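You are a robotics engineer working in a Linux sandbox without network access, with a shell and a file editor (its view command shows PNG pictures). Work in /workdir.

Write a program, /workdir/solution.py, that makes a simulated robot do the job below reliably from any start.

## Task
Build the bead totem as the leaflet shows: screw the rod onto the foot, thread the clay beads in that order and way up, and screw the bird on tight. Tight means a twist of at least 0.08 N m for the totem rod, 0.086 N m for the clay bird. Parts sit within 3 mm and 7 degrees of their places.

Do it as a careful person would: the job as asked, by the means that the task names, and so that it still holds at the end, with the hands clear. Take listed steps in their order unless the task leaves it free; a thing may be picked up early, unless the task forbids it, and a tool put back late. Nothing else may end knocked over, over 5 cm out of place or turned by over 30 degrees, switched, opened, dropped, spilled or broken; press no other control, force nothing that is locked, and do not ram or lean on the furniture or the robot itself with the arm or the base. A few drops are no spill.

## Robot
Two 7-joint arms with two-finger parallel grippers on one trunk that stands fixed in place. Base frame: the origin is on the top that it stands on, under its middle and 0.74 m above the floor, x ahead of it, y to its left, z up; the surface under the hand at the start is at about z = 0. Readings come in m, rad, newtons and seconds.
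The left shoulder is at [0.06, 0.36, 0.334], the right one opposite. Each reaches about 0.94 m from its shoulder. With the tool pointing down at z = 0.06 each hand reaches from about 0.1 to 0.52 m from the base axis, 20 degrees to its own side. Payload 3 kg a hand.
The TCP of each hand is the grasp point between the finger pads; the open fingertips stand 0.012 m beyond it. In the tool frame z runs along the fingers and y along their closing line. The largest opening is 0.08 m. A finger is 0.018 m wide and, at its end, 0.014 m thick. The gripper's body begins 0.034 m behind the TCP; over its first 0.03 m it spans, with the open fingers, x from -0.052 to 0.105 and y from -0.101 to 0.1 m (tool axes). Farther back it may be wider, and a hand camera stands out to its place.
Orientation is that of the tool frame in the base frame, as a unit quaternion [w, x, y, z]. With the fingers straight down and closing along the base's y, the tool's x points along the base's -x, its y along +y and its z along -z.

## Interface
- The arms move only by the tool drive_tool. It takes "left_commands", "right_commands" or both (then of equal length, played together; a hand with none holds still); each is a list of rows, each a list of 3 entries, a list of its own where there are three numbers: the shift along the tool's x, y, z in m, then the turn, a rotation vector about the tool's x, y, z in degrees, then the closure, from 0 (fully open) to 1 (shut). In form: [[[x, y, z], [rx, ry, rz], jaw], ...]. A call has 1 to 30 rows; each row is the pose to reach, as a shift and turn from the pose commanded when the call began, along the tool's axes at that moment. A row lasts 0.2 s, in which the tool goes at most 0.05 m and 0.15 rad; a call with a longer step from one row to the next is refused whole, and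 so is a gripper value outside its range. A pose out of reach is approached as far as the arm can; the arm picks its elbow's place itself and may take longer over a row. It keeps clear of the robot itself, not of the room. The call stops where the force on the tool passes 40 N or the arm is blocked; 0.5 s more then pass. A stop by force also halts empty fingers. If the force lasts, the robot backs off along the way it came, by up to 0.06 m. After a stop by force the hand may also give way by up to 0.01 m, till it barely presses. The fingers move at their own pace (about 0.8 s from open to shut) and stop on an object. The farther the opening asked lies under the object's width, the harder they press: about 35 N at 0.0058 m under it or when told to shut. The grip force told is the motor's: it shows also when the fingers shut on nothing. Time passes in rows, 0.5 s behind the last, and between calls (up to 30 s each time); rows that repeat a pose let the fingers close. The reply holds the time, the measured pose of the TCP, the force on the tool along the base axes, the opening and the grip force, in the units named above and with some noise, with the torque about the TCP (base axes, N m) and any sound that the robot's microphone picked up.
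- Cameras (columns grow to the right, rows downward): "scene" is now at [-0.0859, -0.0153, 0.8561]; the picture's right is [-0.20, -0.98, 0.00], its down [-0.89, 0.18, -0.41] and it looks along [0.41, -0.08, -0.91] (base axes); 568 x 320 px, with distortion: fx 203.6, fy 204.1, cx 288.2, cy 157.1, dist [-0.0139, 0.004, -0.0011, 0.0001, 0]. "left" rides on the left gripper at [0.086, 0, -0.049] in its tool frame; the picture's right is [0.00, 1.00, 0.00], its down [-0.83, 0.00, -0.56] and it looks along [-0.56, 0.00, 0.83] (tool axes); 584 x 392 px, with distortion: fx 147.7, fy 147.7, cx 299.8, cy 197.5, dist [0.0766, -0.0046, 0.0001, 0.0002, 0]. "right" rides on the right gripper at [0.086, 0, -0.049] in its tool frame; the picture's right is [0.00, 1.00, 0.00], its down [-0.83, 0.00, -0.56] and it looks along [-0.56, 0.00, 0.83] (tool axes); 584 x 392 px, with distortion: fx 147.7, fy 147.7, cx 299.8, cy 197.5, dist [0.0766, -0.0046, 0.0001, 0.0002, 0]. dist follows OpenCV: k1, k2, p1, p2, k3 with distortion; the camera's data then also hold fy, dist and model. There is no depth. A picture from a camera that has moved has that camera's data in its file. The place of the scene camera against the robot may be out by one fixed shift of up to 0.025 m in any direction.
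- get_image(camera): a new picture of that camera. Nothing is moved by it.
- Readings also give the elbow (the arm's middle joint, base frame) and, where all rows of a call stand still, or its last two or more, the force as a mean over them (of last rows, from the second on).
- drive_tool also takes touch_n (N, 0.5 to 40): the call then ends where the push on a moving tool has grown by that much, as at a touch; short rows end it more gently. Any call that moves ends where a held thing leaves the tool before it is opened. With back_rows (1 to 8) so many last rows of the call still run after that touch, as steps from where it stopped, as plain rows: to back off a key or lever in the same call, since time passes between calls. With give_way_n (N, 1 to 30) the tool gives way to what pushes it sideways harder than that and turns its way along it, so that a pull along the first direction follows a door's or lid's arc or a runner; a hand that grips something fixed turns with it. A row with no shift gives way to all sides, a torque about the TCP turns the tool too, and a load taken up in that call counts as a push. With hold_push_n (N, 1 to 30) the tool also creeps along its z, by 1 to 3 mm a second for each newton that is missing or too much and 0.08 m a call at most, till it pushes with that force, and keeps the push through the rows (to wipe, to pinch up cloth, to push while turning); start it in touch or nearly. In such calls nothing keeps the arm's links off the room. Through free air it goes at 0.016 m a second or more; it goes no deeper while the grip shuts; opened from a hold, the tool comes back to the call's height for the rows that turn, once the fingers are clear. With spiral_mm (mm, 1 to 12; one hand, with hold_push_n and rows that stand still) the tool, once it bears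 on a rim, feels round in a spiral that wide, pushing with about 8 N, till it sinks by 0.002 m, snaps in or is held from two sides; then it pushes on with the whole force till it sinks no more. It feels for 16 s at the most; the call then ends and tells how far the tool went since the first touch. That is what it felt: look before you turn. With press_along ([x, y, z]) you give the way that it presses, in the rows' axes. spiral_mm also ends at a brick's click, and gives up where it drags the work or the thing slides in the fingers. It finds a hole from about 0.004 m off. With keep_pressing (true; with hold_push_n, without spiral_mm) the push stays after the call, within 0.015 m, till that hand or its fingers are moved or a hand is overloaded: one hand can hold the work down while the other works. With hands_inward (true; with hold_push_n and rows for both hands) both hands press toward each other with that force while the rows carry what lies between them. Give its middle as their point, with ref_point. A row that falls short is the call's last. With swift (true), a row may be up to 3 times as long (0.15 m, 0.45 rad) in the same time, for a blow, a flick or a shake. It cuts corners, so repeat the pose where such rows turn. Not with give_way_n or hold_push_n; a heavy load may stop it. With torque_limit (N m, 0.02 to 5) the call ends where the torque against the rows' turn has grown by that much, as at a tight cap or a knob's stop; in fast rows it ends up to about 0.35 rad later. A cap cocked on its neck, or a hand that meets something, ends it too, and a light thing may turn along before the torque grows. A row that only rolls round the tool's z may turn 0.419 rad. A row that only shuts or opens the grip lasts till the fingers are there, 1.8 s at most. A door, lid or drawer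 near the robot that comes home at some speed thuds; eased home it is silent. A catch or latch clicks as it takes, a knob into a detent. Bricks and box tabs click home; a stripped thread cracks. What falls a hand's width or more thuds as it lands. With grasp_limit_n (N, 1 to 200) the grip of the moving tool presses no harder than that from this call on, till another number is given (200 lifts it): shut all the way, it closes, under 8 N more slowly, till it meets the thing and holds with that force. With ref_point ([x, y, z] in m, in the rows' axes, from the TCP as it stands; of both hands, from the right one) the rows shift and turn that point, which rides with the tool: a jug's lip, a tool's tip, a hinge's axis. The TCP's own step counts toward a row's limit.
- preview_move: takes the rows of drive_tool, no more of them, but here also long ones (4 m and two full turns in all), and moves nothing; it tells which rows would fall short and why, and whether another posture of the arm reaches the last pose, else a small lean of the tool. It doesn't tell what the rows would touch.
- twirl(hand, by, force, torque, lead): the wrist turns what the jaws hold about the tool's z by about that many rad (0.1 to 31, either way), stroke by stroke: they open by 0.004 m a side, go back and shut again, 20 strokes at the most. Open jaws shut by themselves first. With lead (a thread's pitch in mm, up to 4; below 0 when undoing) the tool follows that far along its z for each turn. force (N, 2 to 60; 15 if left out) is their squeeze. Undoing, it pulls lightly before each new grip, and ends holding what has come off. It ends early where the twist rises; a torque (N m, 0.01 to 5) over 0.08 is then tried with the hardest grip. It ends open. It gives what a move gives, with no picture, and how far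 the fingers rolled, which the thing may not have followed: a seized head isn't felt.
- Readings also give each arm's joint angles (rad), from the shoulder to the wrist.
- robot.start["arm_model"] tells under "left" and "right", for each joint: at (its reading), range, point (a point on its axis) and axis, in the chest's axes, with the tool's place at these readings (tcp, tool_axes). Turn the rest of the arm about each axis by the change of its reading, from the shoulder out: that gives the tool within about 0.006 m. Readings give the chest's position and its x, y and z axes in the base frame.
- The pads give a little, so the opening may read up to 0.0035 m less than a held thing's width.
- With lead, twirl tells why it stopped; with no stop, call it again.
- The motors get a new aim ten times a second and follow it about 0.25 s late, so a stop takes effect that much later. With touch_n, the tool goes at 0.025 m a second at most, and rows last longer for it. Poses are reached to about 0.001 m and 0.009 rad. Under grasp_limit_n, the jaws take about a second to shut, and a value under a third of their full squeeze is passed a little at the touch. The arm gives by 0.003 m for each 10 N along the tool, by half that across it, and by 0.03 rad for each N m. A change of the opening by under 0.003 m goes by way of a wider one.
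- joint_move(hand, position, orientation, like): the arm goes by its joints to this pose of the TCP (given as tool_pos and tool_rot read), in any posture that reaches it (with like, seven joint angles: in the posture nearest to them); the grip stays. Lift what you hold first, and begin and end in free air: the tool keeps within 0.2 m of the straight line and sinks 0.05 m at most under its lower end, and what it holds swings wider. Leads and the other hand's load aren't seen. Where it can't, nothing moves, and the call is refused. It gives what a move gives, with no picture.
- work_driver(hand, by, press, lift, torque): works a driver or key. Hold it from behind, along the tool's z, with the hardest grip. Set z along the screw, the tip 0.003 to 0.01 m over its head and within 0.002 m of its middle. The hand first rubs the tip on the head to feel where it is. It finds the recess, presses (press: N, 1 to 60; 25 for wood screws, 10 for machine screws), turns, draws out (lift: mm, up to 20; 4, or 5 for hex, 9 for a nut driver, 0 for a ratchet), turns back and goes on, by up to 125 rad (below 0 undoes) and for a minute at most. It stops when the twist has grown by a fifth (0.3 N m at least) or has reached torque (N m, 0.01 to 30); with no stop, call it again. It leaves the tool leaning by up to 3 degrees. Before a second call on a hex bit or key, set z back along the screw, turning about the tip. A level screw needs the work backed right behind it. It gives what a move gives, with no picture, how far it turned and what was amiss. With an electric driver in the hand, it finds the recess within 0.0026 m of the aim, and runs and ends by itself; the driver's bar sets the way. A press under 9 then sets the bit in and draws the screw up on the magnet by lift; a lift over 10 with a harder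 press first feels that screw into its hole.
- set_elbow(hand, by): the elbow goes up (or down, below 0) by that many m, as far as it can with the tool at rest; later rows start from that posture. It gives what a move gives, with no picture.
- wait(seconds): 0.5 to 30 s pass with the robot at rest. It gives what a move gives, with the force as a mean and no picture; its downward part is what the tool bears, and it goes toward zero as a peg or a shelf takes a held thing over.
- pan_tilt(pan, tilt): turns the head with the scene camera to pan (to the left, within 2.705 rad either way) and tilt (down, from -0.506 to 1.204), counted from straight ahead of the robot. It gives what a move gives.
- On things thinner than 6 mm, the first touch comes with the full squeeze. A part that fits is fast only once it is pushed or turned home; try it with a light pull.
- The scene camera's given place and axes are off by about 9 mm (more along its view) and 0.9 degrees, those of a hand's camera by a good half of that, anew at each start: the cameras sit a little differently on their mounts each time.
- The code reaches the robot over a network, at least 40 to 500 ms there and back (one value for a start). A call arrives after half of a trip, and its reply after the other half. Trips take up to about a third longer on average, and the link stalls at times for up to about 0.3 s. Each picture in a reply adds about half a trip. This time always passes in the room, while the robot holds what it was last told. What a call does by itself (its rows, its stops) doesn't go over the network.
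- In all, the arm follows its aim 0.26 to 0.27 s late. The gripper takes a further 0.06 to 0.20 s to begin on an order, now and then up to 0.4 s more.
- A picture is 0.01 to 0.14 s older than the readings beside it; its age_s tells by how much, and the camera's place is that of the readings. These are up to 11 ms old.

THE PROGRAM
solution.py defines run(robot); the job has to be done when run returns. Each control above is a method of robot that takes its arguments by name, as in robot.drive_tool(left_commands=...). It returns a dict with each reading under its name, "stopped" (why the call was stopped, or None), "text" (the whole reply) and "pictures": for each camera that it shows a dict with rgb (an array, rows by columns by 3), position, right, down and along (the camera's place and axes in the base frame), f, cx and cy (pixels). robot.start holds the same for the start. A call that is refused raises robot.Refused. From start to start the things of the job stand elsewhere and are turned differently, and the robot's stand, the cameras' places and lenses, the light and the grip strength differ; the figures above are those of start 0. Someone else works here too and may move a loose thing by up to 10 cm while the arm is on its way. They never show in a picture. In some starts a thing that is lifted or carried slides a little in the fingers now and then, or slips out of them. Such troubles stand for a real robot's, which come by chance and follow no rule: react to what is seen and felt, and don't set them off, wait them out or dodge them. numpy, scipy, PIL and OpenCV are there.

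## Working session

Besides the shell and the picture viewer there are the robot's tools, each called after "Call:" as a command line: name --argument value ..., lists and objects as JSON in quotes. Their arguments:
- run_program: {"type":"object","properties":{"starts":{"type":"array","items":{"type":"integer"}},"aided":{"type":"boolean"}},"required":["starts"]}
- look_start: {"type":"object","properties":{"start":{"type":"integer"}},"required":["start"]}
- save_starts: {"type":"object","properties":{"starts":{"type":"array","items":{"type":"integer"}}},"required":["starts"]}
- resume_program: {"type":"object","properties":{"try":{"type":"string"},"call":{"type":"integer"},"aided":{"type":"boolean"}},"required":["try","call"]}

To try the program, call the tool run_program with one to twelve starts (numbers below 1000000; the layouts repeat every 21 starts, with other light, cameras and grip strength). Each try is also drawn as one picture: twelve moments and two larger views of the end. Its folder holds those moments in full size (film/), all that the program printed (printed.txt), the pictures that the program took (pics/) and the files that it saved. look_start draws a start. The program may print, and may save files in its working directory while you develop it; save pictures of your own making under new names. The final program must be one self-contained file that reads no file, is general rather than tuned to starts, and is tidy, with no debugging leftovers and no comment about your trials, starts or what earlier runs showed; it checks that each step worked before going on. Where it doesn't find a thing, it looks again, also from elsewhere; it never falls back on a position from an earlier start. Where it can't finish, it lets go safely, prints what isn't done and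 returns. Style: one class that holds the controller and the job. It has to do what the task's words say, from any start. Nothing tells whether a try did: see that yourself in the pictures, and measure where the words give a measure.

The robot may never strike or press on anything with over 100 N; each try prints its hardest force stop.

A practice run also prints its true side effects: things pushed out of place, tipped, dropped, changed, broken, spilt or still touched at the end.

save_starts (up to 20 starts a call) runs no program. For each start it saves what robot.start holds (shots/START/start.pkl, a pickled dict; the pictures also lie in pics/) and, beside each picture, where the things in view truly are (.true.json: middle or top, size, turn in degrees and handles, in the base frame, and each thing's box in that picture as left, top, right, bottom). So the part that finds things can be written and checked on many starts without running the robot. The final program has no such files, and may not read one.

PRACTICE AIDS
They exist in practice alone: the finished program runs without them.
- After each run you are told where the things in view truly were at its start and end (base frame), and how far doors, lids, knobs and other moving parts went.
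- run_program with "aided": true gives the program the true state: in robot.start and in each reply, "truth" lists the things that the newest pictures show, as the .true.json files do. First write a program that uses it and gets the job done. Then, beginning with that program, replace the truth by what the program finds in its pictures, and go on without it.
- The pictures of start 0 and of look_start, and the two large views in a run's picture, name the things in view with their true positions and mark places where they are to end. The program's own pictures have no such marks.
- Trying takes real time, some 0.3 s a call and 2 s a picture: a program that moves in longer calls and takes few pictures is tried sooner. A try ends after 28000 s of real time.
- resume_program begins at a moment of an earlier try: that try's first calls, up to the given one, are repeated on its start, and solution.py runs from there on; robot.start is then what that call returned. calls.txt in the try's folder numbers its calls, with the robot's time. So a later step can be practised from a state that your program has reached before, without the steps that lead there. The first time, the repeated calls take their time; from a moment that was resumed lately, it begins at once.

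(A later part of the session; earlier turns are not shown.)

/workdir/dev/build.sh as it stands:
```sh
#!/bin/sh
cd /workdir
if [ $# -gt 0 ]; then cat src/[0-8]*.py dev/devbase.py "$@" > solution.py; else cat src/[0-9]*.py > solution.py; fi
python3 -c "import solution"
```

Call:
run_program --starts '[4,17,9,12,19,20,5,7]' --aided true

```text
start 4: the program ran to its end; ended at 594 s after 335 calls; force stops 0; side effects: none; picture: runs/029_start4/film.png
truly, at the start (base frame, m): clay drum bead middle [0.4, -0.424, 0.01], turned 81.0 degrees; clay ball bead middle [0.242, -0.32, 0.015], turned 179.0 degrees; clay flower bead middle [0.277, 0.057, 0.008], turned -115.0 degrees; clay bowl bead middle [0.271, 0.147, 0.011], turned -82.0 degrees; clay barrel bead middle [0.173, -0.263, 0.009], turned -7.0 degrees; clay block bead middle [0.323, -0.33, 0.01], turned -63.0 degrees; clay wheel bead middle [0.107, 0.134, 0.008], turned 44.0 degrees; clay cone bead middle [0.39, -0.27, 0.012], turned 33.0 degrees; totem rod middle [0.32, -0.44, 0.107], turned 180.0 degrees; clay bird middle [0.379, 0.057, 0.023], turned 168.0 degrees; leaflet middle [0.58, -0.126, 0.133], turned -92.0 degrees; totem foot middle [0.28, -0.15, 0.022], turned -90.0 degrees
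truly, at the end (base frame, m): clay drum bead middle [0.4, -0.424, 0.01], turned 81.0 degrees; clay ball bead middle [0.242, -0.32, 0.015], turned 179.0 degrees; clay flower bead middle [0.277, 0.057, 0.008], turned -115.0 degrees; clay bowl bead middle [0.271, 0.147, 0.011], turned -82.0 degrees; clay barrel bead middle [0.173, -0.263, 0.009], turned -7.0 degrees; clay block bead middle [0.323, -0.33, 0.01], turned -63.0 degrees; clay wheel bead middle [0.4, -0.03, 0.008], turned -63.0 degrees; clay cone bead middle [0.39, -0.27, 0.012], turned 33.0 degrees; totem rod middle [0.44, 0.17, 0.095], turned -58.0 degrees; clay bird middle [0.38, 0.057, 0.023], turned 166.0 degrees
rod #79(0.382,-0.009) t93/93 r-27 #116(0.417,0.149) t0/0 l0+ OK
142 moved
wheel #180(0.406,-0.034) t90/90 l-27 #219(0.398,-0.033) t0/0 l0+ OK
rod #275(0.44,0.18) t93/93 r-27 #313(0.42,0.151) t0/0 l0+ OK

start 17: the program ran to its end; ended at 760 s after 398 calls; force stops 0; side effects: none; picture: runs/029_start17/film.png
truly, at the start (base frame, m): clay drum bead middle [0.235, -0.287, 0.01], turned 105.0 degrees; clay ball bead middle [0.129, 0.092, 0.015], turned -55.0 degrees; clay flower bead middle [0.338, -0.255, 0.008], turned -153.0 degrees; clay bowl bead middle [0.106, -0.095, 0.011], turned -123.0 degrees; clay barrel bead middle [0.183, 0.157, 0.009], turned 164.0 degrees; clay block bead middle [0.411, 0.023, 0.01], turned -36.0 degrees; clay wheel bead middle [0.046, 0.152, 0.008], turned 14.0 degrees; clay cone bead middle [0.393, -0.461, 0.012], turned -141.0 degrees; totem rod middle [0.32, -0.34, 0.107], turned 180.0 degrees; clay bird middle [0.267, 0.094, 0.023], turned 90.0 degrees; leaflet middle [0.591, -0.098, 0.133], turned -93.0 degrees; totem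 foot middle [0.28, -0.05, 0.022], turned -90.0 degrees
truly, at the end (base frame, m): clay drum bead middle [0.235, -0.287, 0.01], turned 105.0 degrees; clay ball bead middle [0.129, 0.092, 0.015], turned -55.0 degrees; clay flower bead middle [0.338, -0.255, 0.008], turned -153.0 degrees; clay bowl bead middle [0.106, -0.095, 0.011], turned -123.0 degrees; clay barrel bead middle [0.183, 0.157, 0.009], turned 164.0 degrees; clay block bead middle [0.411, 0.023, 0.01], turned -36.0 degrees; clay wheel bead middle [0.3, 0.208, 0.008], turned 83.0 degrees; clay cone bead middle [0.393, -0.461, 0.012], turned -141.0 degrees; totem rod middle [0.4, 0.151, 0.095], turned 26.0 degrees; clay bird middle [0.267, 0.094, 0.023], turned 90.0 degrees; leaflet middle [0.589, 0.57, 0.133], turned -90.0 degrees
rod #80(0.439,0.258) t93/93 r-27 #118(0.381,0.148) t0/0 r0+ OK
wheel #228(0.329,0.235) t90/90 r48 #265(0.461,-0.392) t0/0 r0+ OK
347 slid rod
rod #328(0.37,0.105) t93/93 r-27 #371(0.4,0.151) t0/0 r0+ OK

start 9: the program ran to its end; ended at 587 s after 326 calls; force stops 0; side effects: none; picture: runs/029_start9/film.png
truly, at the start (base frame, m): clay drum bead middle [0.347, -0.222, 0.01], turned 174.0 degrees; clay ball bead middle [0.287, 0.052, 0.015], turned -28.0 degrees; clay flower bead middle [0.167, 0.054, 0.008], turned -94.0 degrees; clay bowl bead middle [0.318, 0.155, 0.011], turned -91.0 degrees; clay barrel bead middle [0.351, 0.006, 0.009], turned 94.0 degrees; clay block bead middle [0.253, -0.251, 0.01], turned 98.0 degrees; clay wheel bead middle [0.142, -0.122, 0.008], turned 54.0 degrees; clay cone bead middle [0.396, -0.323, 0.012], turned 6.0 degrees; totem rod middle [0.32, -0.39, 0.107], turned 180.0 degrees; clay bird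 middle [0.424, -0.152, 0.023], turned -79.0 degrees; leaflet middle [0.579, -0.03, 0.133], turned -84.0 degrees; totem foot middle [0.28, -0.1, 0.022], turned -90.0 degrees
truly, at the end (base frame, m): clay drum bead middle [0.347, -0.222, 0.01], turned 174.0 degrees; clay ball bead middle [0.287, 0.052, 0.015], turned -28.0 degrees; clay flower bead middle [0.167, 0.054, 0.008], turned -94.0 degrees; clay bowl bead middle [0.318, 0.155, 0.011], turned -91.0 degrees; clay barrel bead middle [0.351, 0.006, 0.009], turned 94.0 degrees; clay block bead middle [0.253, -0.251, 0.01], turned 98.0 degrees; clay wheel bead middle [0.219, 0.13, 0.008], turned 5.0 degrees; clay cone bead middle [0.396, -0.323, 0.012], turned 6.0 degrees; totem rod middle [0.459, -0.45, 0.095], turned 49.0 degrees; clay bird middle [0.424, -0.152, 0.023], turned -79.0 degrees
rod #77(0.38,0.123) t93/93 r-27 #115(0.46,-0.449) t0/0 r-0+ OK
wheel #173(0.228,0.15) t90/90 r-20 #212(0.222,0.134) t180/0 r0+ OK
rod #267(0.457,-0.455) t93/93 r-27 #304(0.459,-0.449) t0/0 r0+ OK

start 12: the program ran to its end; ended at 652 s after 353 calls; force stops 0; side effects: none; picture: runs/029_start12/film.png
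truly, at the start (base frame, m): clay drum bead middle [0.369, -0.398, 0.01], turned -6.0 degrees; clay ball bead middle [0.338, -0.067, 0.015], turned -96.0 degrees; clay flower bead middle [0.061, -0.196, 0.008], turned 27.0 degrees; clay bowl bead middle [0.127, 0.117, 0.011], turned 159.0 degrees; clay barrel bead middle [0.301, 0.075, 0.009], turned -109.0 degrees; clay block bead middle [0.156, -0.228, 0.01], turned 71.0 degrees; clay wheel bead middle [0.295, 0.211, 0.008], turned 130.0 degrees; clay cone bead middle [0.303, -0.261, 0.012], turned 11.0 degrees; totem rod middle [0.27, -0.39, 0.107], turned 180.0 degrees; clay bird middle [0.162, 0.023, 0.023], turned -6.0 degrees; leaflet middle [0.532, -0.031, 0.133], turned -96.0 degrees; totem foot middle [0.23, -0.1, 0.022], turned -90.0 degrees
truly, at the end (base frame, m): clay drum bead middle [0.369, -0.398, 0.01], turned -6.0 degrees; clay ball bead middle [0.338, -0.067, 0.015], turned -96.0 degrees; clay flower bead middle [0.061, -0.196, 0.008], turned 27.0 degrees; clay bowl bead middle [0.127, 0.117, 0.011], turned 159.0 degrees; clay barrel bead middle [0.301, 0.075, 0.009], turned -109.0 degrees; clay block bead middle [0.156, -0.228, 0.01], turned 71.0 degrees; clay wheel bead middle [0.461, -0.45, 0.008], turned 133.0 degrees; clay cone bead middle [0.303, -0.261, 0.012], turned 11.0 degrees; totem rod middle [0.34, 0.17, 0.095], turned -112.0 degrees; clay bird middle [0.162, 0.023, 0.023], turned -6.0 degrees
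rod #84(0.36,0.165) t93/93 r-27 #124(0.46,-0.327) t0/0 l-0+ OK
225 moved
wheel #188(0.456,-0.323) t90/90 r0 #222(0.465,-0.34) t180/0 r-15+ OK
rod #279(0.38,0.244) t93/93 r-27 #324(0.338,0.172) t0/0 l-0+ OK

start 19: the program ran to its end; ended at 689 s after 403 calls; force stops 0; side effects: none; picture: runs/029_start19/film.png
truly, at the start (base frame, m): clay drum bead middle [0.289, -0.334, 0.01], turned -35.0 degrees; clay ball bead middle [0.089, 0.128, 0.015], turned -141.0 degrees; clay flower bead middle [0.183, -0.551, 0.008], turned -135.0 degrees; clay bowl bead middle [0.406, 0.114, 0.011], turned -167.0 degrees; clay barrel bead middle [0.428, -0.259, 0.009], turned 134.0 degrees; clay block bead middle [0.132, -0.2, 0.01], turned -118.0 degrees; clay wheel bead middle [0.203, 0.058, 0.008], turned 23.0 degrees; clay cone bead middle [0.116, -0.071, 0.012], turned 98.0 degrees; totem rod middle [0.32, -0.44, 0.107], turned 180.0 degrees; clay bird middle [0.371, -0.012, 0.023], turned -26.0 degrees; leaflet middle [0.6, -0.102, 0.133], turned -92.0 degrees; totem foot middle [0.28, -0.15, 0.022], turned -90.0 degrees
truly, at the end (base frame, m): clay drum bead middle [0.289, -0.334, 0.01], turned -35.0 degrees; clay ball bead middle [0.089, 0.128, 0.015], turned -141.0 degrees; clay flower bead middle [0.461, -0.45, 0.008], turned -15.0 degrees; clay bowl bead middle [0.406, 0.114, 0.011], turned -167.0 degrees; clay barrel bead middle [0.428, -0.259, 0.009], turned 134.0 degrees; clay block bead middle [0.132, -0.2, 0.01], turned -118.0 degrees; clay wheel bead middle [0.203, 0.058, 0.008], turned 23.0 degrees; clay cone bead middle [0.116, -0.071, 0.012], turned 98.0 degrees; totem rod middle [0.3, 0.069, 0.095], turned 166.0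 degrees; clay bird middle [0.399, -0.011, 0.023], turned -30.0 degrees
flower #117(0.453,-0.414) t180/0 r-0+ OK
rod #175(0.271,0.086) t93/93 r-27 #216(0.28,0.129) t0/0 l0+ OK
390 slid bird
bird #279(0.356,-0.306) t86/88 l0 #324(0.406,-0.024) t86/88 r-27 #371(0.394,-0.013) t0/0 r0+ OK

start 20: the program ran to its end; ended at 1218 s after 616 calls; force stops 0; side effects: none; picture: runs/029_start20/film.png
truly, at the start (base frame, m): clay drum bead middle [0.202, -0.29, 0.01], turned -2.0 degrees; clay ball bead middle [0.116, 0.086, 0.015], turned -27.0 degrees; clay flower bead middle [0.174, -0.19, 0.008], turned 125.0 degrees; clay bowl bead middle [0.367, 0.268, 0.011], turned -57.0 degrees; clay barrel bead middle [0.414, 0.058, 0.009], turned -50.0 degrees; clay block bead middle [0.22, 0.073, 0.01], turned 127.0 degrees; clay wheel bead middle [0.22, 0.184, 0.008], turned -72.0 degrees; clay cone bead middle [0.157, -0.052, 0.012], turned 45.0 degrees; totem rod middle [0.32, -0.34, 0.107], turned 180.0 degrees; clay bird middle [0.388, 0.134, 0.023], turned 42.0 degrees; leaflet middle [0.577, -0.011, 0.133], turned -91.0 degrees; totem foot middle [0.28, -0.05, 0.022], turned -90.0 degrees
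truly, at the end (base frame, m): clay drum bead middle [0.202, -0.29, 0.01], turned -2.0 degrees; clay ball bead middle [0.116, 0.086, 0.015], turned -27.0 degrees; clay flower bead middle [0.359, -0.211, 0.008], turned 105.0 degrees; clay bowl bead middle [0.367, 0.269, 0.011], turned -60.0 degrees; clay barrel bead middle [0.414, 0.058, 0.009], turned -50.0 degrees; clay block bead middle [0.22, 0.073, 0.01], turned 127.0 degrees; clay wheel bead middle [0.22, 0.184, 0.008], turned -72.0 degrees; clay cone bead middle [0.157, -0.052, 0.012], turned 45.0 degrees; totem rod middle [0.463, -0.408, 0.095], turned -133.0 degrees; clay bird middle [0.339, 0.151, 0.023], turned -59.0 degrees; leaflet middle [0.589, 0.57, 0.133], turned -90.0 degrees
57 slid flower
flower #119(0.368,-0.21) t90/90 l-27 #162(0.36,-0.213) t0/0 l0+ OK
241 slid rod
rod #227(0.283,0.158) t93/93 r-27 #263(0.471,-0.429) t0/0 r-0+ OK
290 moved
401 the bird did not come up with the hand
bird #343(0.299,0.23) t111/88 r-10 #386(0.366,0.148) t111/88 #419(0.389,0.136) t86/88 r-0 #460(0.372,0.153) t111/88 r0 #501(0.352,0.149) t86/88 r-27 #544(0.371,0.155) t86/88 r-27 #584(0.333,0.145) t0/0 r0+ OK

start 5: the program ran to its end; ended at 698 s after 414 calls; force stops 0; side effects: none; picture: runs/029_start5/film.png
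truly, at the start (base frame, m): clay drum bead middle [0.301, -0.434, 0.01], turned -67.0 degrees; clay ball bead middle [0.22, 0.121, 0.015], turned -34.0 degrees; clay flower bead middle [0.343, -0.203, 0.008], turned 8.0 degrees; clay bowl bead middle [0.135, 0.125, 0.011], turned 11.0 degrees; clay barrel bead middle [0.208, -0.215, 0.009], turned -23.0 degrees; clay block bead middle [0.114, -0.04, 0.01], turned 125.0 degrees; clay wheel bead middle [0.328, 0.079, 0.008], turned 65.0 degrees; clay cone bead middle [0.396, -0.333, 0.012], turned 126.0 degrees; totem rod middle [0.32, -0.34, 0.107], turned 180.0 degrees; clay bird middle [0.339, 0.189, 0.023], turned 172.0 degrees; leaflet middle [0.552, -0.16, 0.133], turned -94.0 degrees; totem foot middle [0.28, -0.05, 0.022], turned -90.0 degrees
truly, at the end (base frame, m): 
bird #81(0.467,0.123) t0/0 l-0+ OK
119 slid block
block #224(0.335,0.17) t180/0 r-0+ OK
cone #303(0.396,-0.333) t0/126 l0 #343(0.396,-0.333) t0/126 r-27 #387(0.396,-0.333) t0/0 l-0+ OK

start 7: the program ran to its end; ended at 724 s after 423 calls; force stops 0; side effects: none; picture: runs/029_start7/film.png
truly, at the start (base frame, m): clay drum bead middle [0.289, -0.482, 0.01], turned -109.0 degrees; clay ball bead middle [0.101, -0.064, 0.015], turned -149.0 degrees; clay flower bead middle [0.42, -0.075, 0.008], turned 31.0 degrees; clay bowl bead middle [0.385, 0.188, 0.011], turned 119.0 degrees; clay barrel bead middle [0.405, -0.261, 0.009], turned -97.0 degrees; clay block bead middle [0.341, -0.249, 0.01], turned 77.0 degrees; clay wheel bead middle [0.278, 0.169, 0.008], turned -99.0 degrees; clay cone bead middle [0.209, -0.238, 0.012], turned 130.0 degrees; totem rod middle [0.32, -0.39, 0.107],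 turned 180.0 degrees; clay bird middle [0.272, 0.028, 0.023], turned -117.0 degrees; leaflet middle [0.59, -0.139, 0.133], turned -90.0 degrees; totem foot middle [0.28, -0.1, 0.022], turned -90.0 degrees
truly, at the end (base frame, m): clay drum bead middle [0.289, -0.482, 0.01], turned -109.0 degrees; clay ball bead middle [0.101, -0.064, 0.015], turned -149.0 degrees; clay flower bead middle [0.42, -0.075, 0.008], turned 31.0 degrees; clay bowl bead middle [0.385, 0.188, 0.011], turned 119.0 degrees; clay barrel bead middle [0.405, -0.261, 0.009], turned -97.0 degrees; clay block bead middle [0.2, 0.09, 0.01], turned -120.0 degrees; clay wheel bead middle [0.278, 0.169, 0.008], turned -99.0 degrees; clay cone bead middle [0.439, -0.45, 0.012], turned 156.0 degrees; totem rod middle [0.32, -0.39, 0.107], turned 180.0 degrees; clay bird middle [0.379, 0.07, 0.023], turned 30.0 degrees
bird #91(0.127,0.128) t0/0 r42 #131(0.439,-0.448) t0/0 r-0+ OK
block #209(0.279,0.038) t180/0 r-0+ OK
cone #290(0.425,0.153) t180/180 l-27 #327(0.464,0.218) t128/126 r-0 #364(0.293,0.078) t128/126 r-20 #400(0.433,-0.47) t0/0 r-0+ OK
```

```bash
cd /workdir; cp -r src src_bak4; dev/build.sh; tail -5 solution.py; grep -c "truth\|pickle\|open(" solution.py
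```

```text
        print(f"Not done: {'; '.join(undone)}." if undone else "The totem is built.")


def run(robot):
    TotemBuilder(robot).run()
0
```

Call:
run_program --starts '[1000,1001,1002,1003,1004,1005,1006,1007,1008,1009,1010,1011]'

```text
start 1000: the program ran to its end; ended at 1087 s after 573 calls; force stops 0; side effects: none; picture: runs/030_start1000/film.png
truly, at the start (base frame, m): clay drum bead middle [0.254, -0.274, 0.01], turned 62.0 degrees; clay ball bead middle [0.129, 0.129, 0.015], turned -37.0 degrees; clay flower bead middle [0.373, -0.264, 0.008], turned -94.0 degrees; clay bowl bead middle [0.339, 0.128, 0.011], turned 110.0 degrees; clay barrel bead middle [0.195, 0.099, 0.009], turned -99.0 degrees; clay block bead middle [0.417, 0.025, 0.01], turned -9.0 degrees; clay wheel bead middle [0.192, 0.247, 0.008], turned 146.0 degrees; clay cone bead middle [0.424, -0.386, 0.012], turned -121.0 degrees; totem rod middle [0.32, -0.34, 0.107], turned 180.0 degrees; clay bird middle [0.44, 0.171, 0.023], turned 110.0 degrees; leaflet middle [0.595, -0.065, 0.133], turned -90.0 degrees
truly, at the end (base frame, m): clay drum bead middle [0.28, -0.05, 0.058], turned -176.0 degrees; clay ball bead middle [0.281, -0.05, 0.083], turned -153.0 degrees; clay flower bead middle [0.28, -0.05, 0.106], turned -51.0 degrees; clay bowl bead middle [0.28, -0.049, 0.125], turned 94.0 degrees; clay barrel bead middle [0.28, -0.05, 0.144], turned -131.0 degrees; clay block bead middle [0.28, -0.05, 0.163], turned 83.0 degrees; clay wheel bead middle [0.28, -0.05, 0.181], turned 95.0 degrees; clay cone bead middle [0.28, -0.05, 0.201], turned -60.0 degrees; totem rod middle [0.28, -0.05, 0.128], turned -84.0 degrees; clay bird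 middle [0.28, -0.05, 0.236], turned 78.0 degrees; leaflet middle [0.589, 0.57, 0.133], turned -90.0 degrees
Setback: the block slid in the fingers.
The totem is built.

start 1001: the program ran to its end; ended at 1028 s after 539 calls; force stops 0; side effects: none; picture: runs/030_start1001/film.png
truly, at the start (base frame, m): clay drum bead middle [0.346, -0.188, 0.01], turned -61.0 degrees; clay ball bead middle [0.338, 0.139, 0.015], turned -115.0 degrees; clay flower bead middle [0.141, -0.121, 0.008], turned 137.0 degrees; clay bowl bead middle [0.245, 0.135, 0.011], turned 147.0 degrees; clay barrel bead middle [0.401, -0.002, 0.009], turned -75.0 degrees; clay block bead middle [0.42, -0.107, 0.01], turned 148.0 degrees; clay wheel bead middle [0.145, 0.025, 0.008], turned -106.0 degrees; clay cone bead middle [0.062, -0.145, 0.012], turned 167.0 degrees; totem rod middle [0.32, -0.34, 0.107], turned 180.0 degrees; clay bird middle [0.448, 0.195, 0.023], turned -126.0 degrees; leaflet middle [0.58, -0.105, 0.133], turned -93.0 degrees; totem foot middle [0.28, -0.05, 0.022], turned -90.0 degrees
truly, at the end (base frame, m): clay drum bead middle [0.279, -0.051, 0.058], turned -40.0 degrees; clay ball bead middle [0.278, -0.05, 0.083], turned 172.0 degrees; clay flower bead middle [0.278, -0.05, 0.106], turned -7.0 degrees; clay bowl bead middle [0.278, -0.051, 0.125], turned 94.0 degrees; clay block bead middle [0.279, -0.051, 0.163], turned -97.0 degrees; clay wheel bead middle [0.279, -0.051, 0.181], turned 162.0 degrees; clay cone bead middle [0.278, -0.051, 0.201], turned -178.0 degrees; totem rod middle [0.279, -0.05, 0.128], turned -87.0 degrees; clay bird middle [0.279, -0.05, 0.236], turned -178.0 degrees; leaflet middle [0.589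, 0.57, 0.133], turned -90.0 degrees
The totem is built.

start 1002: the program ran to its end; ended at 1630 s after 829 calls; force stops 0; side effects: none; picture: runs/030_start1002/film.png
truly, at the start (base frame, m): clay drum bead middle [0.46, -0.455, 0.01], turned 28.0 degrees; clay ball bead middle [0.401, 0.026, 0.015], turned -58.0 degrees; clay flower bead middle [0.366, -0.488, 0.008], turned 25.0 degrees; clay bowl bead middle [0.283, 0.046, 0.011], turned 20.0 degrees; clay barrel bead middle [0.189, 0.07, 0.009], turned -17.0 degrees; clay block bead middle [0.268, -0.291, 0.01], turned -50.0 degrees; clay wheel bead middle [0.067, -0.081, 0.008], turned 108.0 degrees; clay cone bead middle [0.159, -0.234, 0.012], turned -53.0 degrees; totem rod middle [0.32, -0.39, 0.107], turned 180.0 degrees; clay bird middle [0.365, 0.137, 0.023], turned -160.0 degrees; leaflet middle [0.562, -0.035, 0.133], turned -89.0 degrees; totem foot middle [0.28, -0.1, 0.022], turned -90.0 degrees
truly, at the end (base frame, m): clay drum bead middle [0.281, -0.1, 0.058], turned 121.0 degrees; clay ball bead middle [0.28, -0.1, 0.083], turned 29.0 degrees; clay flower bead middle [0.281, -0.1, 0.106], turned -137.0 degrees; clay bowl bead middle [0.28, -0.101, 0.125], turned 31.0 degrees; clay barrel bead middle [0.28, -0.099, 0.144], turned -82.0 degrees; clay block bead middle [0.279, -0.1, 0.163], turned 53.0 degrees; clay wheel bead middle [0.279, -0.1, 0.181], turned 7.0 degrees; clay cone bead middle [0.279, -0.1, 0.201], turned -13.0 degrees; totem rod middle [0.28, -0.1, 0.128], turned -83.0 degrees; clay bird middle [0.28, -0.101, 0.236], turned 102.0 degrees
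Setback: the flower slid in the fingers.
Setback: the flower slid in the fingers.
Setback: the flower slid in the fingers.
Setback: the flower slid in the fingers.
Setback: the flower slid in the fingers.
Setback: stopped (right hand): the held thing left the tool; the commanded pose is now the measured one.
Setback: the bowl slipped out of the fingers.
Setback: the cone slid in the fingers.
The totem is built.

start 1003: the program ran to its end; ended at 1457 s after 774 calls; force stops 0; side effects: none; picture: runs/030_start1003/film.png
truly, at the start (base frame, m): clay drum bead middle [0.239, -0.27, 0.01], turned -49.0 degrees; clay ball bead middle [0.059, -0.119, 0.015], turned -95.0 degrees; clay flower bead middle [0.438, -0.123, 0.008], turned -138.0 degrees; clay bowl bead middle [0.424, 0.243, 0.011], turned 115.0 degrees; clay barrel bead middle [0.465, 0.018, 0.009], turned 57.0 degrees; clay block bead middle [0.442, -0.221, 0.01], turned -116.0 degrees; clay wheel bead middle [0.115, 0.18, 0.008], turned 130.0 degrees; clay cone bead middle [0.432, -0.34, 0.012], turned 106.0 degrees; totem rod middle [0.32, -0.34, 0.107], turned 180.0 degrees; clay bird middle [0.314, 0.156, 0.023], turned 38.0 degrees; leaflet middle [0.601, -0.065, 0.133], turned -91.0 degrees; totem foot middle [0.28, -0.05, 0.022], turned -90.0 degrees
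truly, at the end (base frame, m): clay drum bead middle [0.28, -0.051, 0.058], turned 143.0 degrees; clay ball bead middle [0.28, -0.051, 0.083], turned 61.0 degrees; clay flower bead middle [0.281, -0.051, 0.106], turned 176.0 degrees; clay bowl bead middle [0.281, -0.05, 0.125], turned 120.0 degrees; clay barrel bead middle [0.28, -0.051, 0.144], turned 28.0 degrees; clay block bead middle [0.281, -0.05, 0.163], turned 177.0 degrees; clay wheel bead middle [0.281, -0.05, 0.181], turned 54.0 degrees; clay cone bead middle [0.281, -0.05, 0.201], turned 167.0 degrees; totem rod middle [0.281, -0.05, 0.128], turned 28.0 degrees; clay bird middle [0.281, -0.051, 0.236], turned 93.0 degrees; leaflet middle [0.589, 0.57, 0.133], turned -90.0 degrees
Setback: stopped (left hand): the held thing left the tool; the commanded pose is now the measured one.
Setback: the drum did not come up with the hand.
Setback: the block slid in the fingers.
Setback: the hole of the bird was not found.
The totem is built.

start 1004: the program ran to its end; ended at 1109 s after 558 calls; force stops 0; side effects: none; picture: runs/030_start1004/film.png
truly, at the start (base frame, m): clay drum bead middle [0.235, -0.287, 0.01], turned 105.0 degrees; clay ball bead middle [0.129, 0.092, 0.015], turned -55.0 degrees; clay flower bead middle [0.338, -0.255, 0.008], turned -153.0 degrees; clay bowl bead middle [0.106, -0.095, 0.011], turned -123.0 degrees; clay barrel bead middle [0.183, 0.157, 0.009], turned 164.0 degrees; clay block bead middle [0.411, 0.023, 0.01], turned -36.0 degrees; clay wheel bead middle [0.046, 0.152, 0.008], turned 14.0 degrees; clay cone bead middle [0.393, -0.461, 0.012], turned -141.0 degrees; totem rod middle [0.32, -0.34, 0.107], turned 180.0 degrees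; clay bird middle [0.267, 0.094, 0.023], turned 90.0 degrees; leaflet middle [0.591, -0.098, 0.133], turned -93.0 degrees; totem foot middle [0.28, -0.05, 0.022], turned -90.0 degrees
truly, at the end (base frame, m): clay drum bead middle [0.28, -0.051, 0.058], turned -41.0 degrees; clay ball bead middle [0.28, -0.05, 0.083], turned 139.0 degrees; clay flower bead middle [0.279, -0.05, 0.106], turned -7.0 degrees; clay bowl bead middle [0.279, -0.05, 0.125], turned 27.0 degrees; clay barrel bead middle [0.28, -0.051, 0.144], turned 140.0 degrees; clay block bead middle [0.28, -0.05, 0.163], turned 39.0 degrees; clay wheel bead middle [0.28, -0.05, 0.181], turned -63.0 degrees; clay cone bead middle [0.279, -0.05, 0.201], turned -40.0 degrees; totem rod middle [0.28, -0.05, 0.128], turned -106.0 degrees; clay bird middle [0.28, -0.051, 0.236], turned 77.0 degrees; leaflet middle [0.589, 0.57, 0.133], turned -90.0 degrees
Setback: the rod slipped out of the fingers.
The totem is built.

start 1005: the program ran to its end; ended at 1042 s after 611 calls; force stops 0; side effects: none; picture: runs/030_start1005/film.png
truly, at the start (base frame, m): clay drum bead middle [0.436, -0.509, 0.01], turned -100.0 degrees; clay ball bead middle [0.246, 0.083, 0.015], turned -23.0 degrees; clay flower bead middle [0.301, -0.324, 0.008], turned -66.0 degrees; clay bowl bead middle [0.328, 0.066, 0.011], turned -46.0 degrees; clay barrel bead middle [0.24, 0.002, 0.009], turned -97.0 degrees; clay block bead middle [0.41, -0.059, 0.01], turned -21.0 degrees; clay wheel bead middle [0.106, -0.034, 0.008], turned 98.0 degrees; clay cone bead middle [0.413, -0.189, 0.012], turned 39.0 degrees; totem rod middle [0.32, -0.44, 0.107], turned 180.0 degrees; clay bird middle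 [0.465, 0.138, 0.023], turned -110.0 degrees; leaflet middle [0.572, -0.193, 0.133], turned -92.0 degrees; totem foot middle [0.28, -0.15, 0.022], turned -90.0 degrees
truly, at the end (base frame, m): clay drum bead middle [0.281, -0.151, 0.058], turned 55.0 degrees; clay ball bead middle [0.281, -0.152, 0.083], turned -91.0 degrees; clay flower bead middle [0.281, -0.152, 0.106], turned 89.0 degrees; clay bowl bead middle [0.28, -0.152, 0.125], turned 56.0 degrees; clay barrel bead middle [0.28, -0.152, 0.144], turned 55.0 degrees; clay block bead middle [0.281, -0.152, 0.163], turned -1.0 degrees; clay wheel bead middle [0.281, -0.152, 0.181], turned 122.0 degrees; clay cone bead middle [0.281, -0.152, 0.201], turned 14.0 degrees; totem rod middle [0.28, -0.151, 0.128], turned -107.0 degrees; clay bird middle [0.281, -0.152, 0.236], turned 103.0 degrees
Setback: the drum slid in the fingers.
The totem is built.

start 1006: the program ran to its end; ended at 1135 s after 648 calls; force stops 0; side effects: none; picture: runs/030_start1006/film.png
truly, at the start (base frame, m): clay drum bead middle [0.289, -0.334, 0.01], turned -35.0 degrees; clay ball bead middle [0.089, 0.128, 0.015], turned -141.0 degrees; clay flower bead middle [0.183, -0.551, 0.008], turned -135.0 degrees; clay bowl bead middle [0.406, 0.114, 0.011], turned -167.0 degrees; clay barrel bead middle [0.428, -0.259, 0.009], turned 134.0 degrees; clay block bead middle [0.132, -0.2, 0.01], turned -118.0 degrees; clay wheel bead middle [0.203, 0.058, 0.008], turned 23.0 degrees; clay cone bead middle [0.116, -0.071, 0.012], turned 98.0 degrees; totem rod middle [0.32, -0.44, 0.107], turned 180.0 degrees; clay bird middle [0.371, -0.012, 0.023], turned -26.0 degrees; leaflet middle [0.6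, -0.102, 0.133], turned -92.0 degrees; totem foot middle [0.28, -0.15, 0.022], turned -90.0 degrees; thumb nut middle [0.288, 0.235, 0.008], turned -180.0 degrees; wick bridge middle [0.35, 0.285, 0.006], turned -86.0 degrees
truly, at the end (base frame, m): clay drum bead middle [0.28, -0.149, 0.058], turned -103.0 degrees; clay ball bead middle [0.28, -0.15, 0.083], turned -29.0 degrees; clay flower bead middle [0.28, -0.149, 0.106], turned 45.0 degrees; clay bowl bead middle [0.279, -0.15, 0.125], turned -79.0 degrees; clay barrel bead middle [0.28, -0.15, 0.144], turned -165.0 degrees; clay block bead middle [0.279, -0.149, 0.163], turned 34.0 degrees; clay wheel bead middle [0.28, -0.149, 0.181], turned -169.0 degrees; clay cone bead middle [0.279, -0.15, 0.201], turned 145.0 degrees; totem rod middle [0.28, -0.15, 0.128], turned -128.0 degrees; clay bird middle [0.28, -0.15, 0.236], turned 83.0 degrees
Setback: the drum did not come up with the hand.
Setback: the block did not come up with the hand.
Setback: the cone did not come up with the hand.
The totem is built.

start 1007: the program ran to its end; ended at 1010 s after 579 calls; force stops 0; side effects: none; picture: runs/030_start1007/film.png
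truly, at the start (base frame, m): clay drum bead middle [0.202, -0.29, 0.01], turned -2.0 degrees; clay ball bead middle [0.116, 0.086, 0.015], turned -27.0 degrees; clay flower bead middle [0.174, -0.19, 0.008], turned 125.0 degrees; clay bowl bead middle [0.367, 0.268, 0.011], turned -57.0 degrees; clay barrel bead middle [0.414, 0.058, 0.009], turned -50.0 degrees; clay block bead middle [0.22, 0.073, 0.01], turned 127.0 degrees; clay wheel bead middle [0.22, 0.184, 0.008], turned -72.0 degrees; clay cone bead middle [0.157, -0.052, 0.012], turned 45.0 degrees; totem rod middle [0.32, -0.34, 0.107], turned 180.0 degrees; clay bird middle [0.388, 0.134, 0.023], turned 42.0 degrees; leaflet middle [0.577, -0.011, 0.133], turned -91.0 degrees; totem foot middle [0.28, -0.05, 0.022], turned -90.0 degrees
truly, at the end (base frame, m): clay drum bead middle [0.281, -0.05, 0.058], turned 44.0 degrees; clay ball bead middle [0.281, -0.051, 0.083], turned -141.0 degrees; clay flower bead middle [0.28, -0.05, 0.106], turned 178.0 degrees; clay bowl bead middle [0.281, -0.051, 0.125], turned 55.0 degrees; clay barrel bead middle [0.281, -0.051, 0.144], turned -80.0 degrees; clay block bead middle [0.281, -0.051, 0.163], turned -91.0 degrees; clay wheel bead middle [0.281, -0.051, 0.181], turned -97.0 degrees; clay cone bead middle [0.281, -0.05, 0.201], turned 88.0 degrees; totem rod middle [0.281, -0.05, 0.128], turned -84.0 degrees; clay bird middle [0.28, -0.051, 0.236], turned 56.0 degrees; leaflet middle [0.589, 0.57, 0.133], turned -90.0 degrees
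The totem is built.

start 1008: the program ran to its end; ended at 1322 s after 634 calls; force stops 0; side effects: none; picture: runs/030_start1008/film.png
truly, at the start (base frame, m): clay drum bead middle [0.269, -0.339, 0.01], turned 97.0 degrees; clay ball bead middle [0.191, 0.116, 0.015], turned 81.0 degrees; clay flower bead middle [0.148, -0.237, 0.008], turned 179.0 degrees; clay bowl bead middle [0.112, -0.041, 0.011], turned 98.0 degrees; clay barrel bead middle [0.408, -0.116, 0.009], turned -161.0 degrees; clay block bead middle [0.507, -0.358, 0.01], turned -150.0 degrees; clay wheel bead middle [0.435, -0.201, 0.008], turned 75.0 degrees; clay cone bead middle [0.325, -0.546, 0.012], turned -18.0 degrees; totem rod middle [0.32, -0.44, 0.107], turned 180.0 degrees; clay bird middle [0.399, 0.064, 0.023], turned 11.0 degrees; leaflet middle [0.592, -0.079, 0.133], turned -89.0 degrees; totem foot middle [0.28, -0.15, 0.022], turned -90.0 degrees
truly, at the end (base frame, m): clay drum bead middle [0.28, -0.151, 0.058], turned -3.0 degrees; clay ball bead middle [0.28, -0.151, 0.083], turned 54.0 degrees; clay flower bead middle [0.28, -0.15, 0.106], turned -50.0 degrees; clay bowl bead middle [0.28, -0.151, 0.125], turned 8.0 degrees; clay barrel bead middle [0.281, -0.15, 0.144], turned 15.0 degrees; clay block bead middle [0.281, -0.151, 0.163], turned -94.0 degrees; clay wheel bead middle [0.28, -0.15, 0.181], turned 7.0 degrees; clay cone bead middle [0.281, -0.15, 0.201], turned 68.0 degrees; totem rod middle [0.28, -0.15, 0.128], turned -95.0 degrees; clay bird middle [0.28, -0.15, 0.236], turned -88.0 degrees
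Setback: the bowl slid in the fingers.
Setback: the bowl slid in the fingers.
The totem is built.

start 1009: the program ran to its end; ended at 956 s after 543 calls; force stops 0; side effects: none; picture: runs/030_start1009/film.png
truly, at the start (base frame, m): clay drum bead middle [0.348, -0.319, 0.01], turned -1.0 degrees; clay ball bead middle [0.393, -0.237, 0.015], turned -110.0 degrees; clay flower bead middle [0.217, -0.387, 0.008], turned -33.0 degrees; clay bowl bead middle [0.299, 0.087, 0.011], turned 5.0 degrees; clay barrel bead middle [0.132, 0.004, 0.009], turned -107.0 degrees; clay block bead middle [0.081, -0.176, 0.01], turned -4.0 degrees; clay wheel bead middle [0.133, 0.114, 0.008], turned 125.0 degrees; clay cone bead middle [0.422, -0.077, 0.012], turned 129.0 degrees; totem rod middle [0.32, -0.44, 0.107], turned 180.0 degrees; clay bird middle [0.427, 0.104, 0.023], turned -22.0 degrees; leaflet middle [0.599, -0.203, 0.133], turned -88.0 degrees; totem foot middle [0.28, -0.15, 0.022], turned -90.0 degrees
truly, at the end (base frame, m): clay drum bead middle [0.28, -0.15, 0.058], turned 146.0 degrees; clay ball bead middle [0.28, -0.15, 0.083], turned 135.0 degrees; clay flower bead middle [0.28, -0.15, 0.106], turned 180.0 degrees; clay bowl bead middle [0.28, -0.15, 0.125], turned -79.0 degrees; clay barrel bead middle [0.281, -0.149, 0.144], turned 78.0 degrees; clay block bead middle [0.28, -0.149, 0.163], turned -46.0 degrees; clay wheel bead middle [0.28, -0.149, 0.181], turned -34.0 degrees; clay cone bead middle [0.281, -0.15, 0.201], turned 127.0 degrees; totem rod middle [0.28, -0.15, 0.128], turned -95.0 degrees; clay bird middle [0.28, -0.149, 0.236], turned -97.0 degrees
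The totem is built.

start 1010: the program ran to its end; ended at 1085 s after 583 calls; force stops 0; side effects: none; picture: runs/030_start1010/film.png
truly, at the start (base frame, m): clay drum bead middle [0.443, -0.219, 0.01], turned 175.0 degrees; clay ball bead middle [0.275, -0.037, 0.015], turned -107.0 degrees; clay flower bead middle [0.323, -0.353, 0.008], turned -125.0 degrees; clay bowl bead middle [0.295, 0.115, 0.011], turned 17.0 degrees; clay barrel bead middle [0.401, -0.116, 0.009], turned 4.0 degrees; clay block bead middle [0.195, -0.344, 0.01], turned 146.0 degrees; clay wheel bead middle [0.406, -0.015, 0.008], turned -1.0 degrees; clay cone bead middle [0.465, -0.315, 0.012], turned -8.0 degrees; totem rod middle [0.32, -0.44, 0.107], turned 180.0 degrees; clay bird middle [0.247, 0.031, 0.023], turned -163.0 degrees; leaflet middle [0.605, -0.07, 0.133], turned -90.0 degrees
truly, at the end (base frame, m): clay drum bead middle [0.279, -0.15, 0.058], turned 139.0 degrees; clay ball bead middle [0.28, -0.15, 0.083], turned 21.0 degrees; clay flower bead middle [0.279, -0.151, 0.106], turned 38.0 degrees; clay bowl bead middle [0.28, -0.15, 0.125], turned -154.0 degrees; clay barrel bead middle [0.28, -0.15, 0.144], turned -175.0 degrees; clay block bead middle [0.28, -0.15, 0.163], turned 26.0 degrees; clay wheel bead middle [0.279, -0.15, 0.181], turned 162.0 degrees; clay cone bead middle [0.28, -0.15, 0.201], turned -16.0 degrees; totem rod middle [0.28, -0.151, 0.128], turned -95.0 degrees; clay bird middle [0.28, -0.151, 0.236], turned 87.0 degrees
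The totem is built.

start 1011: the program ran to its end; ended at 1006 s after 554 calls; force stops 0; side effects: none; picture: runs/030_start1011/film.png
truly, at the start (base frame, m): clay drum bead middle [0.29, -0.102, 0.01], turned -122.0 degrees; clay ball bead middle [0.147, 0.135, 0.015], turned 21.0 degrees; clay flower bead middle [0.138, -0.043, 0.008], turned -133.0 degrees; clay bowl bead middle [0.055, 0.16, 0.011], turned 160.0 degrees; clay barrel bead middle [0.356, -0.053, 0.009], turned 89.0 degrees; clay block bead middle [0.377, -0.331, 0.01], turned 170.0 degrees; clay wheel bead middle [0.283, 0.212, 0.008], turned 3.0 degrees; clay cone bead middle [0.186, -0.308, 0.012], turned 140.0 degrees; totem rod middle [0.32, -0.24, 0.107], turned 180.0 degrees; clay bird middle [0.359, 0.333, 0.023], turned -92.0 degrees; leaflet middle [0.595, -0.03, 0.133], turned -87.0 degrees; totem foot middle [0.28, 0.05, 0.022], turned -90.0 degrees
truly, at the end (base frame, m): clay drum bead middle [0.28, 0.05, 0.058], turned -124.0 degrees; clay ball bead middle [0.28, 0.049, 0.083], turned -113.0 degrees; clay flower bead middle [0.28, 0.05, 0.106], turned -46.0 degrees; clay bowl bead middle [0.28, 0.05, 0.125], turned 124.0 degrees; clay barrel bead middle [0.28, 0.049, 0.144], turned 37.0 degrees; clay block bead middle [0.28, 0.05, 0.163], turned 179.0 degrees; clay wheel bead middle [0.279, 0.05, 0.181], turned -12.0 degrees; clay cone bead middle [0.279, 0.05, 0.201], turned 71.0 degrees; totem rod middle [0.28, 0.05, 0.128], turned -117.0 degrees; clay bird middle [0.28, 0.051, 0.236], turned -63.0 degrees; leaflet middle [0.589, 0.67, 0.133], turned -90.0 degrees
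The totem is built.
```

```bash
cd /workdir; ls; ls runs | tail; ls runs/030* | head -30; md5sum solution.py; wc solution.py
```

```text
dev
pics
runs
shots
solution.py
src
src_bak1
src_bak2
src_bak3
src_bak4
start0
truth.txt
v
030_start1002
030_start1003
030_start1004
030_start1005
030_start1006
030_start1007
030_start1008
030_start1009
030_start1010
030_start1011
runs/030_start1000:
calls.txt
film
film.png
pics
printed.txt
solution.py

runs/030_start1001:
calls.txt
film
film.png
pics
printed.txt
solution.py

runs/030_start1002:
calls.txt
film
film.png
pics
printed.txt
solution.py

runs/030_start1003:
calls.txt
film
film.png
pics
printed.txt
31777b4bb63b1a3dfb428959365500f9  solution.py
 1366  9016 75596 solution.py
```

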